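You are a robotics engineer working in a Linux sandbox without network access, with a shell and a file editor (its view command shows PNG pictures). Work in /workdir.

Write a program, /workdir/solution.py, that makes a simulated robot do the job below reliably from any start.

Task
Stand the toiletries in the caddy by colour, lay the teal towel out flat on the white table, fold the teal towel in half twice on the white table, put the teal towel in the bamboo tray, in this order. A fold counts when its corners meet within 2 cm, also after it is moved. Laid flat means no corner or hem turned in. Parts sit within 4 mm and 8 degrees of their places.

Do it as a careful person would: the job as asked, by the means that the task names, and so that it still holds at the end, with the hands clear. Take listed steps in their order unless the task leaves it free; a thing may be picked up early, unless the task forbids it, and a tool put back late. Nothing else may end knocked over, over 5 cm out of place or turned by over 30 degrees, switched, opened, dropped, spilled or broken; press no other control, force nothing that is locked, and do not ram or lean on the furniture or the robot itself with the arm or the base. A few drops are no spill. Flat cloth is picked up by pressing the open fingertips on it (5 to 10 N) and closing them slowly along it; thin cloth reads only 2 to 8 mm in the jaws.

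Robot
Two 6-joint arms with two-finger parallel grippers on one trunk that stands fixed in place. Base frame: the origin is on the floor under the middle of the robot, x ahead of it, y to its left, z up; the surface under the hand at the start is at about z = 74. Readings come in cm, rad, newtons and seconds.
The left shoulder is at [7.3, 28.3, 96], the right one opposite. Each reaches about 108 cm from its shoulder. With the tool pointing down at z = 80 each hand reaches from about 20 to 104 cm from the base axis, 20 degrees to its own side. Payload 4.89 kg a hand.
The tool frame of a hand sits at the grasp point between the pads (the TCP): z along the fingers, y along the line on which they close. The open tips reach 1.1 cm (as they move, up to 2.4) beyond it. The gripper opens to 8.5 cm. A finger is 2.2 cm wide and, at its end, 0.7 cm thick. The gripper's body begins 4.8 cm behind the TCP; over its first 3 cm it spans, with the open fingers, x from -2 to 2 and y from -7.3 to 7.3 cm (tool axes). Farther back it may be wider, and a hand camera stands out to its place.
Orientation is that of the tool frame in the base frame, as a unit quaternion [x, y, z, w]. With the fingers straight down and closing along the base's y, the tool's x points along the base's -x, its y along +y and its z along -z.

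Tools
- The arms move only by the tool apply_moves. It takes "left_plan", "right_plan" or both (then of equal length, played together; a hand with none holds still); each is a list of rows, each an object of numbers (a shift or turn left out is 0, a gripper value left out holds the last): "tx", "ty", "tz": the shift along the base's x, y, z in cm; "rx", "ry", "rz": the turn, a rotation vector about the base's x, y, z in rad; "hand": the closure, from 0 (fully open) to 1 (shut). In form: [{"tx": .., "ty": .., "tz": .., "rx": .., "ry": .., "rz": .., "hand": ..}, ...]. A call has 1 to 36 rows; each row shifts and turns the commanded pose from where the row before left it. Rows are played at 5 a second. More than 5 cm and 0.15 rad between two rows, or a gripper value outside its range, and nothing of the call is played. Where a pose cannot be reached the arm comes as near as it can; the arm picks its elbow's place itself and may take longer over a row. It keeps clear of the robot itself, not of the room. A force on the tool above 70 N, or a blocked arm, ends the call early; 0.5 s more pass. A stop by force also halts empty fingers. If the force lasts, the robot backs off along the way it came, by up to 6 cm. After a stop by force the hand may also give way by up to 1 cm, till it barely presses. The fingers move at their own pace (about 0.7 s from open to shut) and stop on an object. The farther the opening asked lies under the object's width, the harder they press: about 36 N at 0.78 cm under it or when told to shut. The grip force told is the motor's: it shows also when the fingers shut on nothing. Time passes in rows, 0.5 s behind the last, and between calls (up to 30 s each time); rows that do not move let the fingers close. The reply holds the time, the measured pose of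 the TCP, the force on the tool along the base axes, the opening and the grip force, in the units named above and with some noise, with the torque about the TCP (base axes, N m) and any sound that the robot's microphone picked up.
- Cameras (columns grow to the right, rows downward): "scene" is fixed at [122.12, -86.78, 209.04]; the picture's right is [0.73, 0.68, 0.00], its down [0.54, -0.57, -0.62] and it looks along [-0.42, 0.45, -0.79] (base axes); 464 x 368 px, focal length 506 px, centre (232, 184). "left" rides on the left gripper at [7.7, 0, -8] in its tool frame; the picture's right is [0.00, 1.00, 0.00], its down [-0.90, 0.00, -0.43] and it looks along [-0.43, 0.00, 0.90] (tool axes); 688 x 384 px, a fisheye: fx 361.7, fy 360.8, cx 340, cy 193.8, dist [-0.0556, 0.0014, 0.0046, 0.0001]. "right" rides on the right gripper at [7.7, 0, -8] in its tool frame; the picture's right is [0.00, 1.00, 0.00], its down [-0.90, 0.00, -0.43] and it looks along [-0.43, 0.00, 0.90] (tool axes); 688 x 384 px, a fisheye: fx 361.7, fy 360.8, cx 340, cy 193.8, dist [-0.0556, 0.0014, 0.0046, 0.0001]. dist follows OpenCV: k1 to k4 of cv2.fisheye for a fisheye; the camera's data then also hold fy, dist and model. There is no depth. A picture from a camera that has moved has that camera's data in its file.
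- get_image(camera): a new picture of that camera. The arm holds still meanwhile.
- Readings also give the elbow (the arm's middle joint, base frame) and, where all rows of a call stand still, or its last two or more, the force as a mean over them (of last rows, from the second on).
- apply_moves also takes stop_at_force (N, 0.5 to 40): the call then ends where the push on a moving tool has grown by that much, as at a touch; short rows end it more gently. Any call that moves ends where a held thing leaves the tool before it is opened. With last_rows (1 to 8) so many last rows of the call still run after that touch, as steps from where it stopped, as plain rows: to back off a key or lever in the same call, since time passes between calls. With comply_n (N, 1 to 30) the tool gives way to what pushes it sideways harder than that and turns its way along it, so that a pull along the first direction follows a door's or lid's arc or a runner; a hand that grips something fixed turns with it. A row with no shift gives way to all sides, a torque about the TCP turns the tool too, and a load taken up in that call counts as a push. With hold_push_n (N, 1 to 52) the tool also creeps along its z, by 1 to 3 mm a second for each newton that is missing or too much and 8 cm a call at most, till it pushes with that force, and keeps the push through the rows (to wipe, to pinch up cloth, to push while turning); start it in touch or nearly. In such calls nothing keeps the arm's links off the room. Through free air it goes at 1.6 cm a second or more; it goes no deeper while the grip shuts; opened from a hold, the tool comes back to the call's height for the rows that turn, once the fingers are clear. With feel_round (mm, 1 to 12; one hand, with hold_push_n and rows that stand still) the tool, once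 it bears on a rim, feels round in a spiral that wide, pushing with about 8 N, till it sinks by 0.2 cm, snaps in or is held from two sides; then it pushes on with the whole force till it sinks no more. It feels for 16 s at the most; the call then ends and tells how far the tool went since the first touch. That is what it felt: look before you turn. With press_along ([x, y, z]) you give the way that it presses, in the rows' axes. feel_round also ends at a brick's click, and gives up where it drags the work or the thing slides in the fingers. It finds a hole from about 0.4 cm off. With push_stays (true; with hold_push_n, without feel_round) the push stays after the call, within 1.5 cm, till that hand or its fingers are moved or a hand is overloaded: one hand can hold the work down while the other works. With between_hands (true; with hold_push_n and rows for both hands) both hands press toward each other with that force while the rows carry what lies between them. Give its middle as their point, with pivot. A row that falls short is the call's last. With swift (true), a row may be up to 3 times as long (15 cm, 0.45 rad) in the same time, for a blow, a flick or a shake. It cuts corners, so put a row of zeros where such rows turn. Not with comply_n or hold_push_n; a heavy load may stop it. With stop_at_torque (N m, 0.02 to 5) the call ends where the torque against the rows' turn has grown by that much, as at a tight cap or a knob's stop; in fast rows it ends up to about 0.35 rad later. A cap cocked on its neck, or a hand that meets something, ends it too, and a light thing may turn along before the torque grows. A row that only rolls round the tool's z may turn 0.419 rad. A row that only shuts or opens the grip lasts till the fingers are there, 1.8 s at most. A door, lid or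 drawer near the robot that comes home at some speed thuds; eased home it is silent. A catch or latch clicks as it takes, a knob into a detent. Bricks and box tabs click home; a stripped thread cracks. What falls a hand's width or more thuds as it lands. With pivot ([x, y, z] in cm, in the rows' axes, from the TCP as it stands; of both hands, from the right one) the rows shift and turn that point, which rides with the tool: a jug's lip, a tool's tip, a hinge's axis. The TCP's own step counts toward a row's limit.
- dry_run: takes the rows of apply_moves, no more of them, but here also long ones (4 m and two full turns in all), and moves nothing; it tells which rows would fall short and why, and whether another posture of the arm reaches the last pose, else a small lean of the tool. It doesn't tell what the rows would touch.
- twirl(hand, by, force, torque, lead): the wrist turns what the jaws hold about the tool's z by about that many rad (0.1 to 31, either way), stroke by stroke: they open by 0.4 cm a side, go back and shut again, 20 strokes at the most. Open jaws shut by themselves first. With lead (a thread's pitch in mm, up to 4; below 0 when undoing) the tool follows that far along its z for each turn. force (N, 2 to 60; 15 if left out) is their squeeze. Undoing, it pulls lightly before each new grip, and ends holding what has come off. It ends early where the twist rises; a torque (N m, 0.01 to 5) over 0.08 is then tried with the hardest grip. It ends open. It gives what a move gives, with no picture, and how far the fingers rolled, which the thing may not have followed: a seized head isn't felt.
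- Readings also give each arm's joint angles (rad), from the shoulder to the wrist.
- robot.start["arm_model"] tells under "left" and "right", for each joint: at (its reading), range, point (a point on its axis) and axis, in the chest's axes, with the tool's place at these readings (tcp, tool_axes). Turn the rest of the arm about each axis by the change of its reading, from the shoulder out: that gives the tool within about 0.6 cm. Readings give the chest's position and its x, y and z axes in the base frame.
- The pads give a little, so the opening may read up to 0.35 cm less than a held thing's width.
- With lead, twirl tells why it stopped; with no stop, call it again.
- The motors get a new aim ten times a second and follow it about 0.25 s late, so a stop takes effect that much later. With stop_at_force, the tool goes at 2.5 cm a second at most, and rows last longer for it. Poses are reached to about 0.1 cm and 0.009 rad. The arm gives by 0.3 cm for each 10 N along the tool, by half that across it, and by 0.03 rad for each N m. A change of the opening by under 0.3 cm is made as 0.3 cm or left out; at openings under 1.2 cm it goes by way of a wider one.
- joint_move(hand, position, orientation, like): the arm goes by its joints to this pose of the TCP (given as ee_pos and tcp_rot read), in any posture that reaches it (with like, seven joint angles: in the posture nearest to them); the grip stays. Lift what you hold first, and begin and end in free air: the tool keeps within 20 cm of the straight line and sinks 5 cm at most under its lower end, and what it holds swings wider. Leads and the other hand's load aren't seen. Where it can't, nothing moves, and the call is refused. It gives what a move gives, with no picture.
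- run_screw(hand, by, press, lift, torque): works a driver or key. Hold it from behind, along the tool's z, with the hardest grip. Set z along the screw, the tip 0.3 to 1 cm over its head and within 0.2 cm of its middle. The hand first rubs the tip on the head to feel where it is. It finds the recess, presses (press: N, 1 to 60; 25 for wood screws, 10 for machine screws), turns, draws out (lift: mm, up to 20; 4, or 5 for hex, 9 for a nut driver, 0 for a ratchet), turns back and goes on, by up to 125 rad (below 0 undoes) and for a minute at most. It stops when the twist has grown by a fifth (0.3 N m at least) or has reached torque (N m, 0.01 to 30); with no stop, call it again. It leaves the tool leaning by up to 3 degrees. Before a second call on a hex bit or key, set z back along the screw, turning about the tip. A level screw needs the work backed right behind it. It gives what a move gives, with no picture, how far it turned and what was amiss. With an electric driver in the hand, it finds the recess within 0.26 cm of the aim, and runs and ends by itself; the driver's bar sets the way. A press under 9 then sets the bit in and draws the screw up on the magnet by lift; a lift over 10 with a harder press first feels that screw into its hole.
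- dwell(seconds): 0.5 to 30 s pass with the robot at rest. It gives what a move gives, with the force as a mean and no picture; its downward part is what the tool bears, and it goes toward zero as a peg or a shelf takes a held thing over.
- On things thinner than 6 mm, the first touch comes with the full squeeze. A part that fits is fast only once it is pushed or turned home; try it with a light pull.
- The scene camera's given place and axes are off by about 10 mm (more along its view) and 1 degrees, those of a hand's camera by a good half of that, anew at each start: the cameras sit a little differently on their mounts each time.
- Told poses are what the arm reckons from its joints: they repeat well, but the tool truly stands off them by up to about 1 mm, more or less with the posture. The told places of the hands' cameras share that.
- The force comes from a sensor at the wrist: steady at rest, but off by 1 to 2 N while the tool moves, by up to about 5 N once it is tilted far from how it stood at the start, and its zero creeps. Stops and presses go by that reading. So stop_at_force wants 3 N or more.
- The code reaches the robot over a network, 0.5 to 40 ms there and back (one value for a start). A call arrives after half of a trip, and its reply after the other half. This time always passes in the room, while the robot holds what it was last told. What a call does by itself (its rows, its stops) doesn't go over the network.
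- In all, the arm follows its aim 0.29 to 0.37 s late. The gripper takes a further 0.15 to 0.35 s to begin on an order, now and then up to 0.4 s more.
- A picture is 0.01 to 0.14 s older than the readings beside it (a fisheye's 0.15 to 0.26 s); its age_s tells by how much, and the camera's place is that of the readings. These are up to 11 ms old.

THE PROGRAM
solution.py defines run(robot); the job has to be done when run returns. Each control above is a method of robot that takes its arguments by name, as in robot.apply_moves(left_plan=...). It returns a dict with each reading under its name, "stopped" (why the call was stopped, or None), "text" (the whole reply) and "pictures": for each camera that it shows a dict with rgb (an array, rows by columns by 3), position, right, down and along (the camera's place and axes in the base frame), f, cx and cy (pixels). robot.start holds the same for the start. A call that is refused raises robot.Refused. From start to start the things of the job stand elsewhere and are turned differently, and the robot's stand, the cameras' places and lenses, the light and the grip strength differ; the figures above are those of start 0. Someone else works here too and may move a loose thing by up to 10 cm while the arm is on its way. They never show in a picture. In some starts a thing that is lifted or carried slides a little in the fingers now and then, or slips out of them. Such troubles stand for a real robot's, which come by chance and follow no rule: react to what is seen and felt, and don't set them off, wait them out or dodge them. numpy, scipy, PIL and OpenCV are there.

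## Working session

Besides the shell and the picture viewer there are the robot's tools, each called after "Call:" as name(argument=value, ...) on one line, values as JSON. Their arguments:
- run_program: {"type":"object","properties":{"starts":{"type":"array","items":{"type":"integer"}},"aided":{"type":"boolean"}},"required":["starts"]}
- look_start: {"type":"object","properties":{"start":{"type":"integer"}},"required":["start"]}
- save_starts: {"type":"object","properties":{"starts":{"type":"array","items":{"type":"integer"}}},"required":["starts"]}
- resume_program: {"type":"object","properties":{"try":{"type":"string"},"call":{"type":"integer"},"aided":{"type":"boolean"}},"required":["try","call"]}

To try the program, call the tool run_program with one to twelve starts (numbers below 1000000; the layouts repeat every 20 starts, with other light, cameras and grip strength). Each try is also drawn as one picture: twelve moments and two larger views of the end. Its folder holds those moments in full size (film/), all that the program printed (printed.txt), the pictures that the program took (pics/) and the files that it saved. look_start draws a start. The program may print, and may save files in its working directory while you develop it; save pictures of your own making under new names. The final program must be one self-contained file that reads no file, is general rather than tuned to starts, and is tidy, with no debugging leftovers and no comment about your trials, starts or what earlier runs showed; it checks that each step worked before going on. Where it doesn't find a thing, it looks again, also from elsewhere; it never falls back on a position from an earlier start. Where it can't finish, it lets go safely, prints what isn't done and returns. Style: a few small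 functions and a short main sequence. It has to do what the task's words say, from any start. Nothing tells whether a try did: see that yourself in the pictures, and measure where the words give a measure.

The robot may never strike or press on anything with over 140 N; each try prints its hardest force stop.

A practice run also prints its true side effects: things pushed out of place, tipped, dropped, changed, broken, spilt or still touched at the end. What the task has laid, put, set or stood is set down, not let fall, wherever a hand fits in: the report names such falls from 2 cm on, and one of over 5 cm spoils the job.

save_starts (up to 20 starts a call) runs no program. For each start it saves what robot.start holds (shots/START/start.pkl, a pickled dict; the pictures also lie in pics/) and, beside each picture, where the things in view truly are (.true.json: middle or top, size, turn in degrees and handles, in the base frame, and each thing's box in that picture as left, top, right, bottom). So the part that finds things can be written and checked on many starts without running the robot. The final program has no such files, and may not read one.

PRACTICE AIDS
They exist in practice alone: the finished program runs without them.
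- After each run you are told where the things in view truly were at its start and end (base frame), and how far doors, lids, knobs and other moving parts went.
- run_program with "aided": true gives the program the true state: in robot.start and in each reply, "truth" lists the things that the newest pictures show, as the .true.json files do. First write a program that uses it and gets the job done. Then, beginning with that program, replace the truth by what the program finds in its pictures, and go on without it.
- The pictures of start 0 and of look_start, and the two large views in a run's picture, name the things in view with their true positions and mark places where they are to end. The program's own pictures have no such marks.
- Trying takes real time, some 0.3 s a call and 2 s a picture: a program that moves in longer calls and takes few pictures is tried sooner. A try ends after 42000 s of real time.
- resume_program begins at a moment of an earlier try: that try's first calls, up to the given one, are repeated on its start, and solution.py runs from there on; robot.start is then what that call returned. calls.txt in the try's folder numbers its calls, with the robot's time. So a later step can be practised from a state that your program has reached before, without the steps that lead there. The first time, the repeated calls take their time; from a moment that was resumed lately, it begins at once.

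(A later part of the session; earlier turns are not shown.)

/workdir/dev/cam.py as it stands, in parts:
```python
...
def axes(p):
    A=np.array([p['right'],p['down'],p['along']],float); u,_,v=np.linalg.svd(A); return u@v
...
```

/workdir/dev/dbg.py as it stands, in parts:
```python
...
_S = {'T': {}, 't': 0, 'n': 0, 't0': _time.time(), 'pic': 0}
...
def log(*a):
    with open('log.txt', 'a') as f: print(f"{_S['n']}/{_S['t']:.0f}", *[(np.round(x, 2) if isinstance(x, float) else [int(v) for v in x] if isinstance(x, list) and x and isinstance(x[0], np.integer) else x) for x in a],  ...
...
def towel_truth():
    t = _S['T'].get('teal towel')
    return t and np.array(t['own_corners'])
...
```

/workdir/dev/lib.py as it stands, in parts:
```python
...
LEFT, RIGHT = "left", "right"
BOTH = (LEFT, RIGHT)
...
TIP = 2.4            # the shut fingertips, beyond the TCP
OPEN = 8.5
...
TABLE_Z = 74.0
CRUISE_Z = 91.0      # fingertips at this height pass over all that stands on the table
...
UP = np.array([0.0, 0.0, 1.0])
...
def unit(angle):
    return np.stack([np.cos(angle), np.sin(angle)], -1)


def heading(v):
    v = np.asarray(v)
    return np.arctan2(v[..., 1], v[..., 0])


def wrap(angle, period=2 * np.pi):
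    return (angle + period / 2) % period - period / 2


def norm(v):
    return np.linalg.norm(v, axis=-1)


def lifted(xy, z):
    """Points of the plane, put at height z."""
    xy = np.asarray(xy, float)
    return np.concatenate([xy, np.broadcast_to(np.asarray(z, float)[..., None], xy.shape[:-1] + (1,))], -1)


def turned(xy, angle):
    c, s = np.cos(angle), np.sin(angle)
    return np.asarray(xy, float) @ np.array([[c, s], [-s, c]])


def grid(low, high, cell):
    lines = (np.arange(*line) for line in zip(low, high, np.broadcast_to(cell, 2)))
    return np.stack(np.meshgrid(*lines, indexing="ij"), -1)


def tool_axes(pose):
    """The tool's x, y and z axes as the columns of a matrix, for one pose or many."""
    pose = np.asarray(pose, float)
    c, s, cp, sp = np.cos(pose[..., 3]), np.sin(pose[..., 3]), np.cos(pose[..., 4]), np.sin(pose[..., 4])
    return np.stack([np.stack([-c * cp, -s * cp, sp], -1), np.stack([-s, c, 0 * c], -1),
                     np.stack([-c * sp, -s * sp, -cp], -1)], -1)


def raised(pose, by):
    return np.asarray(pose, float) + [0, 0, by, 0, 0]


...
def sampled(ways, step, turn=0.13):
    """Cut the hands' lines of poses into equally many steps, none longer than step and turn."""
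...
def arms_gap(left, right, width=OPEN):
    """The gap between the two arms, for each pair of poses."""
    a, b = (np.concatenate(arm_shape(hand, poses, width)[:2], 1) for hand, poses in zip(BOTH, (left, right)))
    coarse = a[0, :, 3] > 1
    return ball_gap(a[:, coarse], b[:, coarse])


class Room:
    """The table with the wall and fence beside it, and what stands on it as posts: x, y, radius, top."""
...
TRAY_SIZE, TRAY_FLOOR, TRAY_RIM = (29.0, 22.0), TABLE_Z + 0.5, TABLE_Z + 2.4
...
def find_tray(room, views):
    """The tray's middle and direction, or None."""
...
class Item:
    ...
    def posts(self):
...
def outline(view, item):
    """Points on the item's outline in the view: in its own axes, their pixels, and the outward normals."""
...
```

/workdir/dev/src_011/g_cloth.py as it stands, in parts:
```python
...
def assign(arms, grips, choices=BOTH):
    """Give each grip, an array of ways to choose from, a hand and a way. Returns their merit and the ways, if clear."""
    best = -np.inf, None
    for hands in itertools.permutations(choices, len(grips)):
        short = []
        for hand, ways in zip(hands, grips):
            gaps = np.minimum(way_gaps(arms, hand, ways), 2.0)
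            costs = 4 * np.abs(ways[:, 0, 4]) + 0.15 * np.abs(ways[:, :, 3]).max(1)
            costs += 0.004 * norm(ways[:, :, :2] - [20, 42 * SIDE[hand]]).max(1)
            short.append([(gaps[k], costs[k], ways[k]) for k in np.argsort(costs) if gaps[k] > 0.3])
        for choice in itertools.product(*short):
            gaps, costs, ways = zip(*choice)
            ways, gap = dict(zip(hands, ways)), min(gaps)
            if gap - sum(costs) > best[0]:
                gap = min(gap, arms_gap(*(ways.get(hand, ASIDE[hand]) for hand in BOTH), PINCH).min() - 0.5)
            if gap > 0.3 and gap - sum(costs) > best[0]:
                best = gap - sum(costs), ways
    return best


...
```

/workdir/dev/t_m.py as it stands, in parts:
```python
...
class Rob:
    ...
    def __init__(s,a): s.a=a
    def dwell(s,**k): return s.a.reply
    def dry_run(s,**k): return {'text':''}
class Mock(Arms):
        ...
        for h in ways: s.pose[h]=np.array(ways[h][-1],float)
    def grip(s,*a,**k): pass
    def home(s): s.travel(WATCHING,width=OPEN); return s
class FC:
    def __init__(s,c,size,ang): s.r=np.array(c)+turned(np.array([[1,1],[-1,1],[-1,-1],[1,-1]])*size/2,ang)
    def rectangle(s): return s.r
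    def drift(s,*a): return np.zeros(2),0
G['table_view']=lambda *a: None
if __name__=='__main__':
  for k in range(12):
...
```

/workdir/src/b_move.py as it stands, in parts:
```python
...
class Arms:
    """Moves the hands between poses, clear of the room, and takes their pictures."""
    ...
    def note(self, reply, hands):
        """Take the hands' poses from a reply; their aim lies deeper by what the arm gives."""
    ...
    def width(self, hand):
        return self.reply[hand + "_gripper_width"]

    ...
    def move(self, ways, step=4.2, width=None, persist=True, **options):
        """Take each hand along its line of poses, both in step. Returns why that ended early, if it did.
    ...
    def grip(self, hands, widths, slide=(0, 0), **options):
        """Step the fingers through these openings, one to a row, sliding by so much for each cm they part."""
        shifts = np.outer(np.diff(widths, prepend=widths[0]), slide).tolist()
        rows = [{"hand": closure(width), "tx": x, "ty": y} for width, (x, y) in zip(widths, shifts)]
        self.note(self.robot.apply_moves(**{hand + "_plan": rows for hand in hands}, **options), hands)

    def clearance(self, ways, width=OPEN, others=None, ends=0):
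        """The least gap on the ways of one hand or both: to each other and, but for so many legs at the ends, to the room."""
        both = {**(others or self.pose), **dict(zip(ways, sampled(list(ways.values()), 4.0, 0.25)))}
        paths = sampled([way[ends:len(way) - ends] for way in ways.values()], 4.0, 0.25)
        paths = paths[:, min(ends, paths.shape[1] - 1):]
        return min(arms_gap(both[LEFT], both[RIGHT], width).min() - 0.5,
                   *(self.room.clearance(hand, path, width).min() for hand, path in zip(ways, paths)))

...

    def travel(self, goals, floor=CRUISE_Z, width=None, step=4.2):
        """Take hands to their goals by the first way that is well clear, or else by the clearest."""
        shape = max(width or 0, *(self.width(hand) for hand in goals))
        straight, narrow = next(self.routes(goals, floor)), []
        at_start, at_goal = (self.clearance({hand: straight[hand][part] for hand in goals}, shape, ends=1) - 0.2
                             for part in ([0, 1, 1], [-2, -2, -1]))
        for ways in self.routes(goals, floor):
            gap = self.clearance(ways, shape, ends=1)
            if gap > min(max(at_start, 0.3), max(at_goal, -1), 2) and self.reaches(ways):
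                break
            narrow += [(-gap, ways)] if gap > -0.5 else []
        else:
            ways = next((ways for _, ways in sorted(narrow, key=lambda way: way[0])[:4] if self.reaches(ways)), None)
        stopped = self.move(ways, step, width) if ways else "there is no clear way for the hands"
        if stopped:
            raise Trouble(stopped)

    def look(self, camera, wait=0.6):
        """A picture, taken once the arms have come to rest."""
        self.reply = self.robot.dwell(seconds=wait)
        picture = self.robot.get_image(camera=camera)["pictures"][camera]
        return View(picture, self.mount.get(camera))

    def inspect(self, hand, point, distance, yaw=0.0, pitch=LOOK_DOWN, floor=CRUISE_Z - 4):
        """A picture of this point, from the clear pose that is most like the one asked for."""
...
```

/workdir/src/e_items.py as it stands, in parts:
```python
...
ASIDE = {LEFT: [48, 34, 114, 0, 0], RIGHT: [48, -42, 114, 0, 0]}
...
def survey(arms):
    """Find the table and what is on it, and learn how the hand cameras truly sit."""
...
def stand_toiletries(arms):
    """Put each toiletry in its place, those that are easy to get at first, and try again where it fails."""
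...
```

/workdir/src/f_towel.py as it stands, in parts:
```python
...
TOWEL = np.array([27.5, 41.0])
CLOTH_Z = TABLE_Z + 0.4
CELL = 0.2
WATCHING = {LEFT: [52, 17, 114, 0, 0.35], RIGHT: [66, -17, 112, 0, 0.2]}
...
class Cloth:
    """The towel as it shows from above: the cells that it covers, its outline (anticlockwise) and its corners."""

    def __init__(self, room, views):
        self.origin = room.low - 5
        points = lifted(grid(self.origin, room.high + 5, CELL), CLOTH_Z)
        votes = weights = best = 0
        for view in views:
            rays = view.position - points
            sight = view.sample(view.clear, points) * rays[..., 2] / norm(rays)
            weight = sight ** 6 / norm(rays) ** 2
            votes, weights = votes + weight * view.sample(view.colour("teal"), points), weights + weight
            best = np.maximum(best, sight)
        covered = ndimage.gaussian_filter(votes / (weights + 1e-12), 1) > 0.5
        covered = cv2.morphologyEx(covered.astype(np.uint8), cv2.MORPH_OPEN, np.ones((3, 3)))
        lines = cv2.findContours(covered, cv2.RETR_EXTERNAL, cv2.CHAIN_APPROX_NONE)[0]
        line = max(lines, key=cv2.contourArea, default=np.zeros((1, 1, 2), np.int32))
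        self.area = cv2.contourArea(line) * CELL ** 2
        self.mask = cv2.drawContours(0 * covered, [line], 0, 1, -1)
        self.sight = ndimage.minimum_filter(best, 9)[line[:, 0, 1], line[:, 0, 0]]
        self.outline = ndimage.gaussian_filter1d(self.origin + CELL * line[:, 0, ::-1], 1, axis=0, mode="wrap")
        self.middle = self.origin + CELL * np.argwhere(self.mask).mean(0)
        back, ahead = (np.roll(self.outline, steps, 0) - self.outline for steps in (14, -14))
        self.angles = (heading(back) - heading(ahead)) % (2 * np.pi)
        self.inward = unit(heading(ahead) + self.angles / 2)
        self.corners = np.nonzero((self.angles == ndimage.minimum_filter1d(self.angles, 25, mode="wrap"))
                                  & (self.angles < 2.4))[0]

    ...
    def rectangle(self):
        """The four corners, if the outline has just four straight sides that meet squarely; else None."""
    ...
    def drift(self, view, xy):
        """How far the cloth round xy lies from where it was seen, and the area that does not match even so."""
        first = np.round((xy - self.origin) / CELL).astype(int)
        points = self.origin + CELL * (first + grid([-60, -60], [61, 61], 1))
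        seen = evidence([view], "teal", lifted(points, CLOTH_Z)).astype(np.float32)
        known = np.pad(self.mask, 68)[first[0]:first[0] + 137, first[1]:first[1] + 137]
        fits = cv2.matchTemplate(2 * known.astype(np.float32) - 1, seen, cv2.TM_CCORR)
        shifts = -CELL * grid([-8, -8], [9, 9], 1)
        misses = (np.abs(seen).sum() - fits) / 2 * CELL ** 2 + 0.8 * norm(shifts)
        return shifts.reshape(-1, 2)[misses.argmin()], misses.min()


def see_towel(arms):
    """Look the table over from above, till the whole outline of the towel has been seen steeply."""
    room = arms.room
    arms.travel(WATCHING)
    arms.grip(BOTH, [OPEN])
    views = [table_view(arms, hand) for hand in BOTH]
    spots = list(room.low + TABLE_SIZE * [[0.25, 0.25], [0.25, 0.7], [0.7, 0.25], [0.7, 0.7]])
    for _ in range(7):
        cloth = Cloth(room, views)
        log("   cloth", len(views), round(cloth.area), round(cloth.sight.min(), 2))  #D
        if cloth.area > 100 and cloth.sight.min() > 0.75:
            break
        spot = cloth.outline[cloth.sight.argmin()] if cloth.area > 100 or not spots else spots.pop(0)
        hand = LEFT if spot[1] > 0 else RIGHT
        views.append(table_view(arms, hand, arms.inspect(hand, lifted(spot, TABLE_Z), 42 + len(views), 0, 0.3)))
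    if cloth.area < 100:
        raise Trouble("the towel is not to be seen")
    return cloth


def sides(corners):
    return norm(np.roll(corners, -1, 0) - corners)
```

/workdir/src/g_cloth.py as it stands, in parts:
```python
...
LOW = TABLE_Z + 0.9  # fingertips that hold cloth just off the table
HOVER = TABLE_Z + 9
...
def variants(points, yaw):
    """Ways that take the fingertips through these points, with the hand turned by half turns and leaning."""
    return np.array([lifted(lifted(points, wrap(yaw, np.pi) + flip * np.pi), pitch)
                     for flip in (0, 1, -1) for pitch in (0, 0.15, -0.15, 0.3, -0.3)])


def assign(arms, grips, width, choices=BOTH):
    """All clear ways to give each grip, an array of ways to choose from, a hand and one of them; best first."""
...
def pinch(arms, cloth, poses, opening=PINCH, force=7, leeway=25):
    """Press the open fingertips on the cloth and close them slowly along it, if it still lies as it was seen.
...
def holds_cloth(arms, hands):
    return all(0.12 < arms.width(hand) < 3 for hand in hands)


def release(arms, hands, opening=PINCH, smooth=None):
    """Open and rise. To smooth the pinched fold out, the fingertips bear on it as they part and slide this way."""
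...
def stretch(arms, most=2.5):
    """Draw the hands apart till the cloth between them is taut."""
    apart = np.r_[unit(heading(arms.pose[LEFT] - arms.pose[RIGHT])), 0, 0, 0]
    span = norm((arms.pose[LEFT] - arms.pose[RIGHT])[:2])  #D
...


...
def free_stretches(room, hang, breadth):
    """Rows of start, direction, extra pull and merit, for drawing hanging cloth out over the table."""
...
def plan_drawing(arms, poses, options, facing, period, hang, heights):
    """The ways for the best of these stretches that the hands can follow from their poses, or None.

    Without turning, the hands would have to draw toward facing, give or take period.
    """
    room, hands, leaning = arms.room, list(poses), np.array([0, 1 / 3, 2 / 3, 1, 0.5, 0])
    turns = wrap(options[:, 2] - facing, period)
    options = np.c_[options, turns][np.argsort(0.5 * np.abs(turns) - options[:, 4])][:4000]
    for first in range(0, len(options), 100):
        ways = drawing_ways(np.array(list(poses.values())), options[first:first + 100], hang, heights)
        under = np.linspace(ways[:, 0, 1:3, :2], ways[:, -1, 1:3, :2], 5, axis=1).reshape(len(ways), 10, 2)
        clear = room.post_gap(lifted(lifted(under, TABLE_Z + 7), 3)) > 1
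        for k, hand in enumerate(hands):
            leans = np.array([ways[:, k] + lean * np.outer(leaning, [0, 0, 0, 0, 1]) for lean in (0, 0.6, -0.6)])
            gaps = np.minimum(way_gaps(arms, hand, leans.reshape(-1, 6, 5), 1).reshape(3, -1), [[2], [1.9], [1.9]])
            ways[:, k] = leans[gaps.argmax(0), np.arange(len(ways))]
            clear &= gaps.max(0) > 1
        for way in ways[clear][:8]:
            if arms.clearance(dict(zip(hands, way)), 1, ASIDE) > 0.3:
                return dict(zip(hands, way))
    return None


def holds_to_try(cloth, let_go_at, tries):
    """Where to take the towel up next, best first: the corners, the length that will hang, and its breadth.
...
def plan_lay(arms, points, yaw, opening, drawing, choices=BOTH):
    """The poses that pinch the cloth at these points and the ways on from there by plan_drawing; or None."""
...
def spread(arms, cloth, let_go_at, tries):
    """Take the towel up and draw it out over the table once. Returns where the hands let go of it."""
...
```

```bash
cd /workdir; python - <<'E'
p='src/b_move.py'; s=open(p).read()
s=s.replace('''    def travel(self, goals, floor=CRUISE_Z, width=None, step=4.2):
        """Take hands to their goals by the first way that is well clear, or else by the clearest."""
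        shape = max(width or 0, *(self.width(hand) for hand in goals))
''','''    def part(self, width):
        """Shift both hands a little, level, to where the arms have more room."""
        steps = np.r_[7 * unit(np.arange(8) * np.pi / 4), [[0, 0]]]
        options = [{hand: self.pose[hand] + np.outer([0.3, 1], np.r_[step, 0, 0, 0]) for hand, step in zip(BOTH, pair)}
                   for pair in itertools.product(steps, repeat=2)]
        options.sort(key=lambda ways: -self.clearance(ways, width))
        if ways := next(filter(self.reaches, options[:6]), None):
            self.move(ways, step=2.0)

    def travel(self, goals, floor=CRUISE_Z, width=None, step=4.2):
        """Take hands to their goals by the first way that is well clear, or else by the clearest."""
        shape = max(width or 0, *(self.width(hand) for hand in goals))
        if len(goals) > 1 and arms_gap(self.pose[LEFT], self.pose[RIGHT], shape)[0] < 1.5:
            self.part(shape)
''')
open(p,'w').write(s)
p='src/g_cloth.py'; s=open(p).read()
s=s.replace('''        for way in ways[clear][:8]:
            if arms.clearance(dict(zip(hands, way)), 1, ASIDE) > 0.3:
                return dict(zip(hands, way))
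    return None
''','''        for way in ways[clear][:8]:
            gap = arms.clearance(dict(zip(hands, way)), 1, ASIDE)
            best = max(best, (gap - first / 500, dict(zip(hands, way))), key=lambda plan: plan[0]) if gap > 0.3 else best
            if best[0] > 0.9 - first / 250:
                return best[1]
    return best[1]
''').replace('''    for first in range(0, len(options), 100):
        ways = drawing''','''    best = -np.inf, None
    for first in range(0, len(options), 100):
        ways = drawing''')
open(p,'w').write(s)
p='src/f_towel.py'; s=open(p).read()
s=s.replace('''    def __init__(self, room, views):
        self.origin = room.low - 5
        points = lifted(grid(self.origin, room.high + 5, CELL), CLOTH_Z)''','''    def __init__(self, room, views, z):
        self.origin, self.z = room.low - 5, z
        points = lifted(grid(self.origin, room.high + 5, CELL), z)''').replace('lifted(points, CLOTH_Z)).astype','lifted(points, self.z)).astype').replace("def see_towel(arms):","def see_towel(arms, z=CLOTH_Z):").replace("Cloth(room, views)","Cloth(room, views, z)")
open(p,'w').write(s)
E
cat > dev/main_x5.py <<'E'
import json
def which():
    c = _S['T']['caddy']['centre']
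    return int(np.argmin([norm(np.subtract(c[:2], p)) for p in _CADDIES]))
_X = {'on': False, 'u': 0.0, 'v': 1, 'order': [0, 1, 2, 3], 'id': '', 'par': {}}
def rec(tag, **more):
    t = _S['T']['teal towel']; C = towel_truth()[_X['order']]
    R = np.c_[turned(C[:, :2] - C[0, :2], -_X['u']) * [1, _X['v']], C[:, 2] - 74]
    log(tag, R.round(1).tolist(), t['lies_open'], t['top_z'], more or '')
    with open('rec.jsonl', 'a') as f: print(json.dumps(dict(id=_X['id'], call=_S['n'], tag=tag.strip(), R=R.round(2).tolist(), C=C.tolist(), u=float(_X['u']), open=t['lies_open'], top=t['top_z'], par=_X['par'], **more), default=lambda x: np.asarray(x).tolist()), file=f)
def DEBUG(arms, tag, hands):
    if _X['on']:
        arms.look(hands[0], 0.5); arms.robot.get_image(camera='scene'); rec(_X['on'] + tag.strip(), w=[arms.width(h) for h in hands])
def box(cloth):
    r = cloth.rectangle()
    if r is None: r = cv2.boxPoints(cv2.minAreaRect(cloth.outline.astype(np.float32))).astype(float)
    return r
def frame_of(corners, length):
    k = min(range(2), key=lambda k: abs(sides(corners)[[k, k + 2]].mean() - length))
    a, b, c, d = np.roll(corners, -k, 0)
    return (a + d) / 2, (b + c) / 2, (a + b) / 2, (c + d) / 2
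def sweep(arms, hands, u, opening, z, length, roll=0.0):
    arms.grip(hands, np.linspace(1.2, opening, int(opening) + 1))
    plans = {}; u3 = lifted(u, 0); z = z - 1.3 * (opening / OPEN) ** 2.5
    for hand in hands:
        p = arms.pose[hand]; z1 = z + (opening / 2 + 0.35) * np.sin(roll)
        path = sampled([[np.r_[p[:3], 0], np.r_[p[:2], z1, roll], np.r_[p[:2] + length * u, z1, roll]]], 0.9)[0][1:]
        path = np.vstack([path, np.linspace(path[-1], np.r_[path[-1, :2], z + 9, 0], 6)[1:]])
        rows, (tcp, axes) = [], arms.aim[hand]
        for q in path:
            A = Rotation.from_rotvec(q[3] * np.cross(-UP, u3)).as_matrix() @ tool_axes(p); T = q[:3] - TIP * A[:, 2]
            rows.append(dict(zip(("tx", "ty", "tz", "rx", "ry", "rz"), np.r_[T - tcp, Rotation.from_matrix(A @ axes.T).as_rotvec()].tolist()))); tcp, axes = T, A
        plans[hand + '_plan'] = rows; arms.aim[hand] = tcp, axes
    n = max(map(len, plans.values()))
    for rows in plans.values(): rows += [{'tx': 0.0}] * (n - len(rows))
    arms.note(arms.robot.apply_moves(**plans), hands)
def fold_b(arms, cloth, length, P):
    opening = 4.6
    p, q, m, n = frame_of(box(cloth), length); e = unit(heading(n - m)); u = unit(heading(q - p))
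    points = [m + 1.8 * e, n - 1.8 * e]
    hang = norm(q - p) / 2 - opening / 2 + 0.5; z = LOW + hang + 2
    options = free_stretches(arms.room, hang + 3, norm(n - m)); options[:, 3] = np.minimum(options[:, 3], 3); options[:, 4] -= 0.1 * norm(options[:, :2] - (m + n) / 2)
    plan = plan_lay(arms, points, heading(u) + np.pi / 2, opening, (options, heading(u), np.pi, hang, (z, z, LOW + 0.5)))
    if not plan: return None
    poses, ways = plan; hands = list(ways); w = ways[hands[0]]; d = unit(heading(w[5] - w[3])); d0 = turned(d, w[0, 3] - w[3, 3])
    poses = {h: poses[h] - np.r_[P['shift'] * d0, 0, 0, 0] for h in hands}
    if 'teal towel' in _S['T']:
        C = towel_truth()[:, :2] - (m + n) / 2; _X['order'] = sorted(range(4), key=lambda k: (C[k] @ e > 0, C[k] @ d0 < 0)); _X['u'] = heading(-d); _X['v'] = 1
    if not pinch(arms, cloth, poses, opening): return False
    arms.move({h: ways[h][:4] for h in hands}, step=2.5)
    if holds_cloth(arms, hands): stretch(arms)
    arms.robot.dwell(seconds=1.5)
    arms.move({h: ways[h][4:] + np.r_[(arms.pose[h] - ways[h][3])[:2], 0, 0, 0] for h in hands}, step=2.0)
    held = holds_cloth(arms, hands); DEBUG(arms, 'down', hands)
    if P['sq1']: sweep(arms, hands, d, 3.0, P['sq1'], 1.5 + 2.3 + 2)
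    else: release(arms, hands, opening)
    return held and d
def hem_corners(cloth, closed):
    two = sorted(box(cloth), key=lambda c: c @ closed)[:2]; out = []
    for c in two:
        k = min(cloth.corners, key=lambda k: norm(cloth.outline[k] - c)); out.append(cloth.outline[k] - 0.25 * cloth.inward[k] if norm(cloth.outline[k] - c) < 2.5 else c)
    return out
def run_in(room, across):
    way = room.tray[2] + np.pi / 2 * across
    return way + np.pi * (unit(way) @ (room.tray[:2] - (room.low + room.high) / 2) < 0)
def fold_a(arms, cloth, closed, two, P):
    inset, opening = P['grip2']; plans = []; reach = inset + opening / 2 + 0.3; hem = hem_corners(cloth, closed); room = arms.room
    for a, b in (hem, hem[::-1]):
        u = unit(heading(b - a)); n = turned(u, np.pi / 2); n *= np.sign(n @ closed); grips = []
        for lat in ((1.8, 17.5) if two else (P['lat'],)):
            p, q = a + inset * u + lat * n, b - reach * u + lat * n
            s = np.array([0, 0.03, 0.25, 0.45, 0.55, 0.75, 0.9, 1])
            z = LOW + 1.3 * s + 0.9 * np.minimum(s, 1 - s) * norm(q - p) + 1.5 * (s > 0) * (s < 0.4)
            grips.append(variants(lifted(p + s[:, None] * (q - p), z), heading(n)))
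        goal = room.tray[:2] - (22 if two else 31) * unit(run_in(room, two))
        plans += [(sum(abs(w[0, 4]) for w in ways.values()) + 0.1 * u @ unit(heading(goal - b)), ways, u, n, b) for ways in assign(arms, grips, opening)[:1]]
    if not plans: return None
    _, ways, u, n, b = min(plans, key=lambda p: p[0]); hands = list(ways)
    if 'teal towel' in _S['T']:
        o = _X['order']; C = towel_truth()[:, :2]
        if norm(C[o[0]] - b) > norm(C[o[2]] - b): o = o[2:] + o[:2]
        _X.update(order=[o[0], o[1], o[3], o[2]], u=heading(u), v=-np.sign(turned(u, np.pi / 2) @ n)); rec('2before', hem=np.array(hem), b=b)
    if not pinch(arms, cloth, {h: ways[h][0] for h in hands}, opening, 8, 40): return False
    DEBUG(arms, 'pinched', hands)
    arms.move({h: ways[h][2:5] for h in hands}, step=2.5)
    arms.move({h: ways[h][5:] for h in hands}, step=1.5); DEBUG(arms, 'down', hands)
    sweep(arms, hands, u, P['open2'], P['z2'], P['open2'] / 2 + reach + 1.5, P['roll'] * (not two)); DEBUG(arms, 'swept', hands)
    spot = b - 1.3 * u + 1.3 * n
    for ways in assign(arms, [variants([[*spot, LOW], [*spot, HOVER]], heading(u))], 0)[:1]:
        (h, w), = ways.items(); arms.travel({k: w[1] if k == h else ASIDE[k] for k in BOTH}, floor=HOVER + 3, width=0)
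        arms.move({h: [raised(w[0], 4.5)]}); arms.move({h: [w[0]]}, step=0.5, stop_at_force=8); arms.move({h: [w[1]]}, step=2)
    return -u
def drag(arms, cloth, closed, across, P):
    room = arms.room; style, inset, opening = P['grip3']
    tray = find_tray(room, [arms.inspect(RIGHT, lifted(room.tray[:2], TABLE_Z), 40)]); room.tray = room.tray if tray is None else tray
    c = box(cloth); k = max(range(4), key=lambda k: unit(heading(c[k - 1] + c[k] - c[k - 2] - c[k - 3])) @ closed)
    front, back = (c[k - 1] + c[k]) / 2, (c[k - 2] + c[k - 3]) / 2; h0 = heading(front - back); length = norm(front - back); arm = 0.7 * length - inset
    h2 = run_in(room, across); half = TRAY_SIZE[across] / 2
    t0 = front - 0.7 * length * unit(h0); t1 = room.tray[:2] - (half + 3 + 0.7 * length) * unit(h2)
    h1 = h0 + wrap(heading(t1 - t0) - h0) * (norm(t1 - t0) > 3); h2 = h1 + wrap(h2 - h1); goal = room.tray[:2] + (length / 2 - inset) * unit(h2)
    z = P['z3']; pts = [[*(t0 + arm * unit(h0)), LOW + 1, h0]] + [[*(t0 + arm * unit(a)), z, a] for a in np.linspace(h0, h1, 9)] + [[*(t1 + arm * unit(a)), z, a] for a in np.linspace(h1, h2, 9)]
    over = max(z, 81)
    pts += [[*(t1 + (arm + 1) * unit(h2)), over, h2], [*(goal - 4 * unit(h2)), over, h2], [*goal, 77.5, h2]]; pts = np.array(pts)
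    best = None
    for flip in (0, 1, -1, 2, -2):
        way = lifted(pts + [0, 0, 0, flip * np.pi + np.pi / 2 * (style == 'long')], 0); gap = min(arms.clearance({RIGHT: way}, 2, ASIDE), 2) - 0.01 * np.abs(way[:, 3]).max()
        if best is None or gap > best[0]: best = gap, way
    gap, way = best; log('   dragplan', round(gap, 1), way[[0, 9, 18, -1]].round(1).tolist())
    if gap < 0.3: return None
    _X['u'] = h0 + np.pi
    if 'teal towel' in _S['T']: rec('3before', turns=[h1 - h0, h2 - h1])
    if not pinch(arms, cloth, {RIGHT: way[0]}, opening, 9, 70): return False
    DEBUG(arms, 'pinched', [RIGHT]); arms.move({RIGHT: way[1:19]}, step=2.0); _X['u'] = h2 + np.pi; DEBUG(arms, 'runin', [RIGHT])
    arms.move({RIGHT: way[19:]}, step=1.5); DEBUG(arms, 'in', [RIGHT])
    release(arms, [RIGHT], opening, (0, 0) if P['smooth3'] else None)
    return unit(h2)
def params(i):
    pick = lambda j, opts: opts[np.random.default_rng(j).permutation(36)[i % 36] % len(opts)]
    return dict(X=pick(0, (0, 0, 1)), shift=0.6, sq1=pick(1, (0, 75.4, 75.8)), grip2=pick(2, ((3.4, 5.4), (2.9, 4.4))), lat=pick(3, (3.5, 6.5)), open2=pick(4, (2.5, 5.5)), z2=pick(5, (76.0, 76.5)), roll=pick(6, (0, 0.35)),
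                grip3=pick(7, (('lat', 2, 4.6), ('lat', 2, 6.5), ('lat', 4, 6), ('long', 2.2, 5))), z3=pick(8, (78, 78, 84)), smooth3=pick(9, (0, 1)))
def cycle(arms, i):
    let_go_at = np.zeros((0, 2)); P = params(i); _X.update(on=False, id=i, par=P); log('PAR', i, P)
    for tries in range(9):
        cloth = see_towel(arms); r = cloth.rectangle(); log('SEEN', _S['T']['teal towel']['lies_open'], None if r is None else sides(r))
        if r is not None and (np.sort(sides(r)) > np.repeat(TOWEL, 2) - 1.0 - 0.8 * (tries > 3)).all(): break
        let_go_at = spread(arms, cloth, let_go_at, tries)
    else: return
    u = None
    for f, z in ((1, 74.7), (2, 75.2), (3, 75.7)):
        _X['on'] = str(f)
        for _ in range(2):
            v = fold_b(arms, cloth, TOWEL[P['X']], P) if f == 1 else (fold_a if f == 2 else drag)(arms, cloth, u, P['X'], P)
            cloth = see_towel(arms, z); rec(f'{f}done' if v is not False and v is not None else f'{f}failed', area=round(cloth.area), box=sides(box(cloth)).round(1))
            if v is not False: break
        if v is None or v is False: return
        u = v
def run(robot):
    arms = Arms(robot, Room()); room = arms.room
    survey(arms); n = which()
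    try: stand_toiletries(arms)
    except Trouble as e: log('TROUBLE', e)
    room.posts.pop("towel", None)
    for k in range(3):
        try: cycle(arms, n % 12 + 12 * k)
        except Trouble as e: log('TROUBLE', e); release(arms, BOTH)
E
sh dev/build.sh dev/caddies.py dev/main_x5.py dev/dbg.py
python - <<'E'
import re
s=open('/workdir/dev/t_m.py').read()
s=s[:s.index("if __name__")]
s=s.replace("def rectangle(s): return s.r","def rectangle(s): return s.r\n    corners=range(4); inward=np.zeros((4,2))\n    outline=property(lambda s: s.r)").replace("    def dwell(s,**k): return s.a.reply","    def dwell(s,**k): return s.a.reply\n    def apply_moves(s,**k): assert all(len(v)<=36 for v in k.values()); return s.a.reply").replace("    def grip(s,*a,**k): pass","    def grip(s,*a,**k): pass\n    def note(s,*a): [s.pose[h].__setitem__(2,85) for h in a[1]]\n    def look(s,*a): pass")
s+="G['find_tray']=lambda *a: None\n"
open('/workdir/dev/t_m.py','w').write(s)
E
cat > dev/t_5.py <<'E'
import sys; sys.path.insert(0,'/workdir/dev')
from t_m import *
for i,L,R in ((1,[74.8,-14.9,84.4,-.5,0],[41.1,3.8,84.4,-.5,0]),(7,[74.3,-14.2,84.4,-.5,0],[40.5,4.9,84.4,-.5,0])):
    a=Mock(i); a.pose={LEFT:np.array(L,float),RIGHT:np.array(R,float)}; a.reply['left_gripper_width']=a.reply['right_gripper_width']=5.2
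    t0=time.time(); a.travel(WATCHING); print('ok',time.time()-t0)
for k in range(12):
    a=Mock(k); out=[]; t0=time.time(); P=params(k)
    for X in (0,1):
      for ang in (0,.8,1.57):
        c=[58,-3]; d=fold_b(a.home(),FC(c,np.array([41,27.5]),ang),TOWEL[X],P); out.append(d is not None)
        if d is None: continue
        u=fold_a(a.home(),FC(c,np.array([[13.7,41],[20.5,27.5]][X]),heading(d)),d,X,P); out.append(u is not None)
        if u is None: continue
        v=drag(a.home(),FC(c-u*[10,7][X],np.array([[20,14],[13,20.5]][X]),heading(u)),u,X,P); out.append(v is not None)
    print(k,''.join('.x'[not o] for o in out),round(time.time()-t0,1))
E
python dev/t_5.py
```

```text
ok 0.26480937004089355
ok 0.26080751419067383
0 ......x......... 4.3
1 .................. 4.9
2 ..........x...... 4.3
3 .................. 5.1
4 .................. 4.9
5 .................. 4.9
6 .................. 4.9
7 .................. 5.1
8 .................. 5.0
9 .................. 5.0
10 ..x............... 5.2
11 .................. 4.8
```

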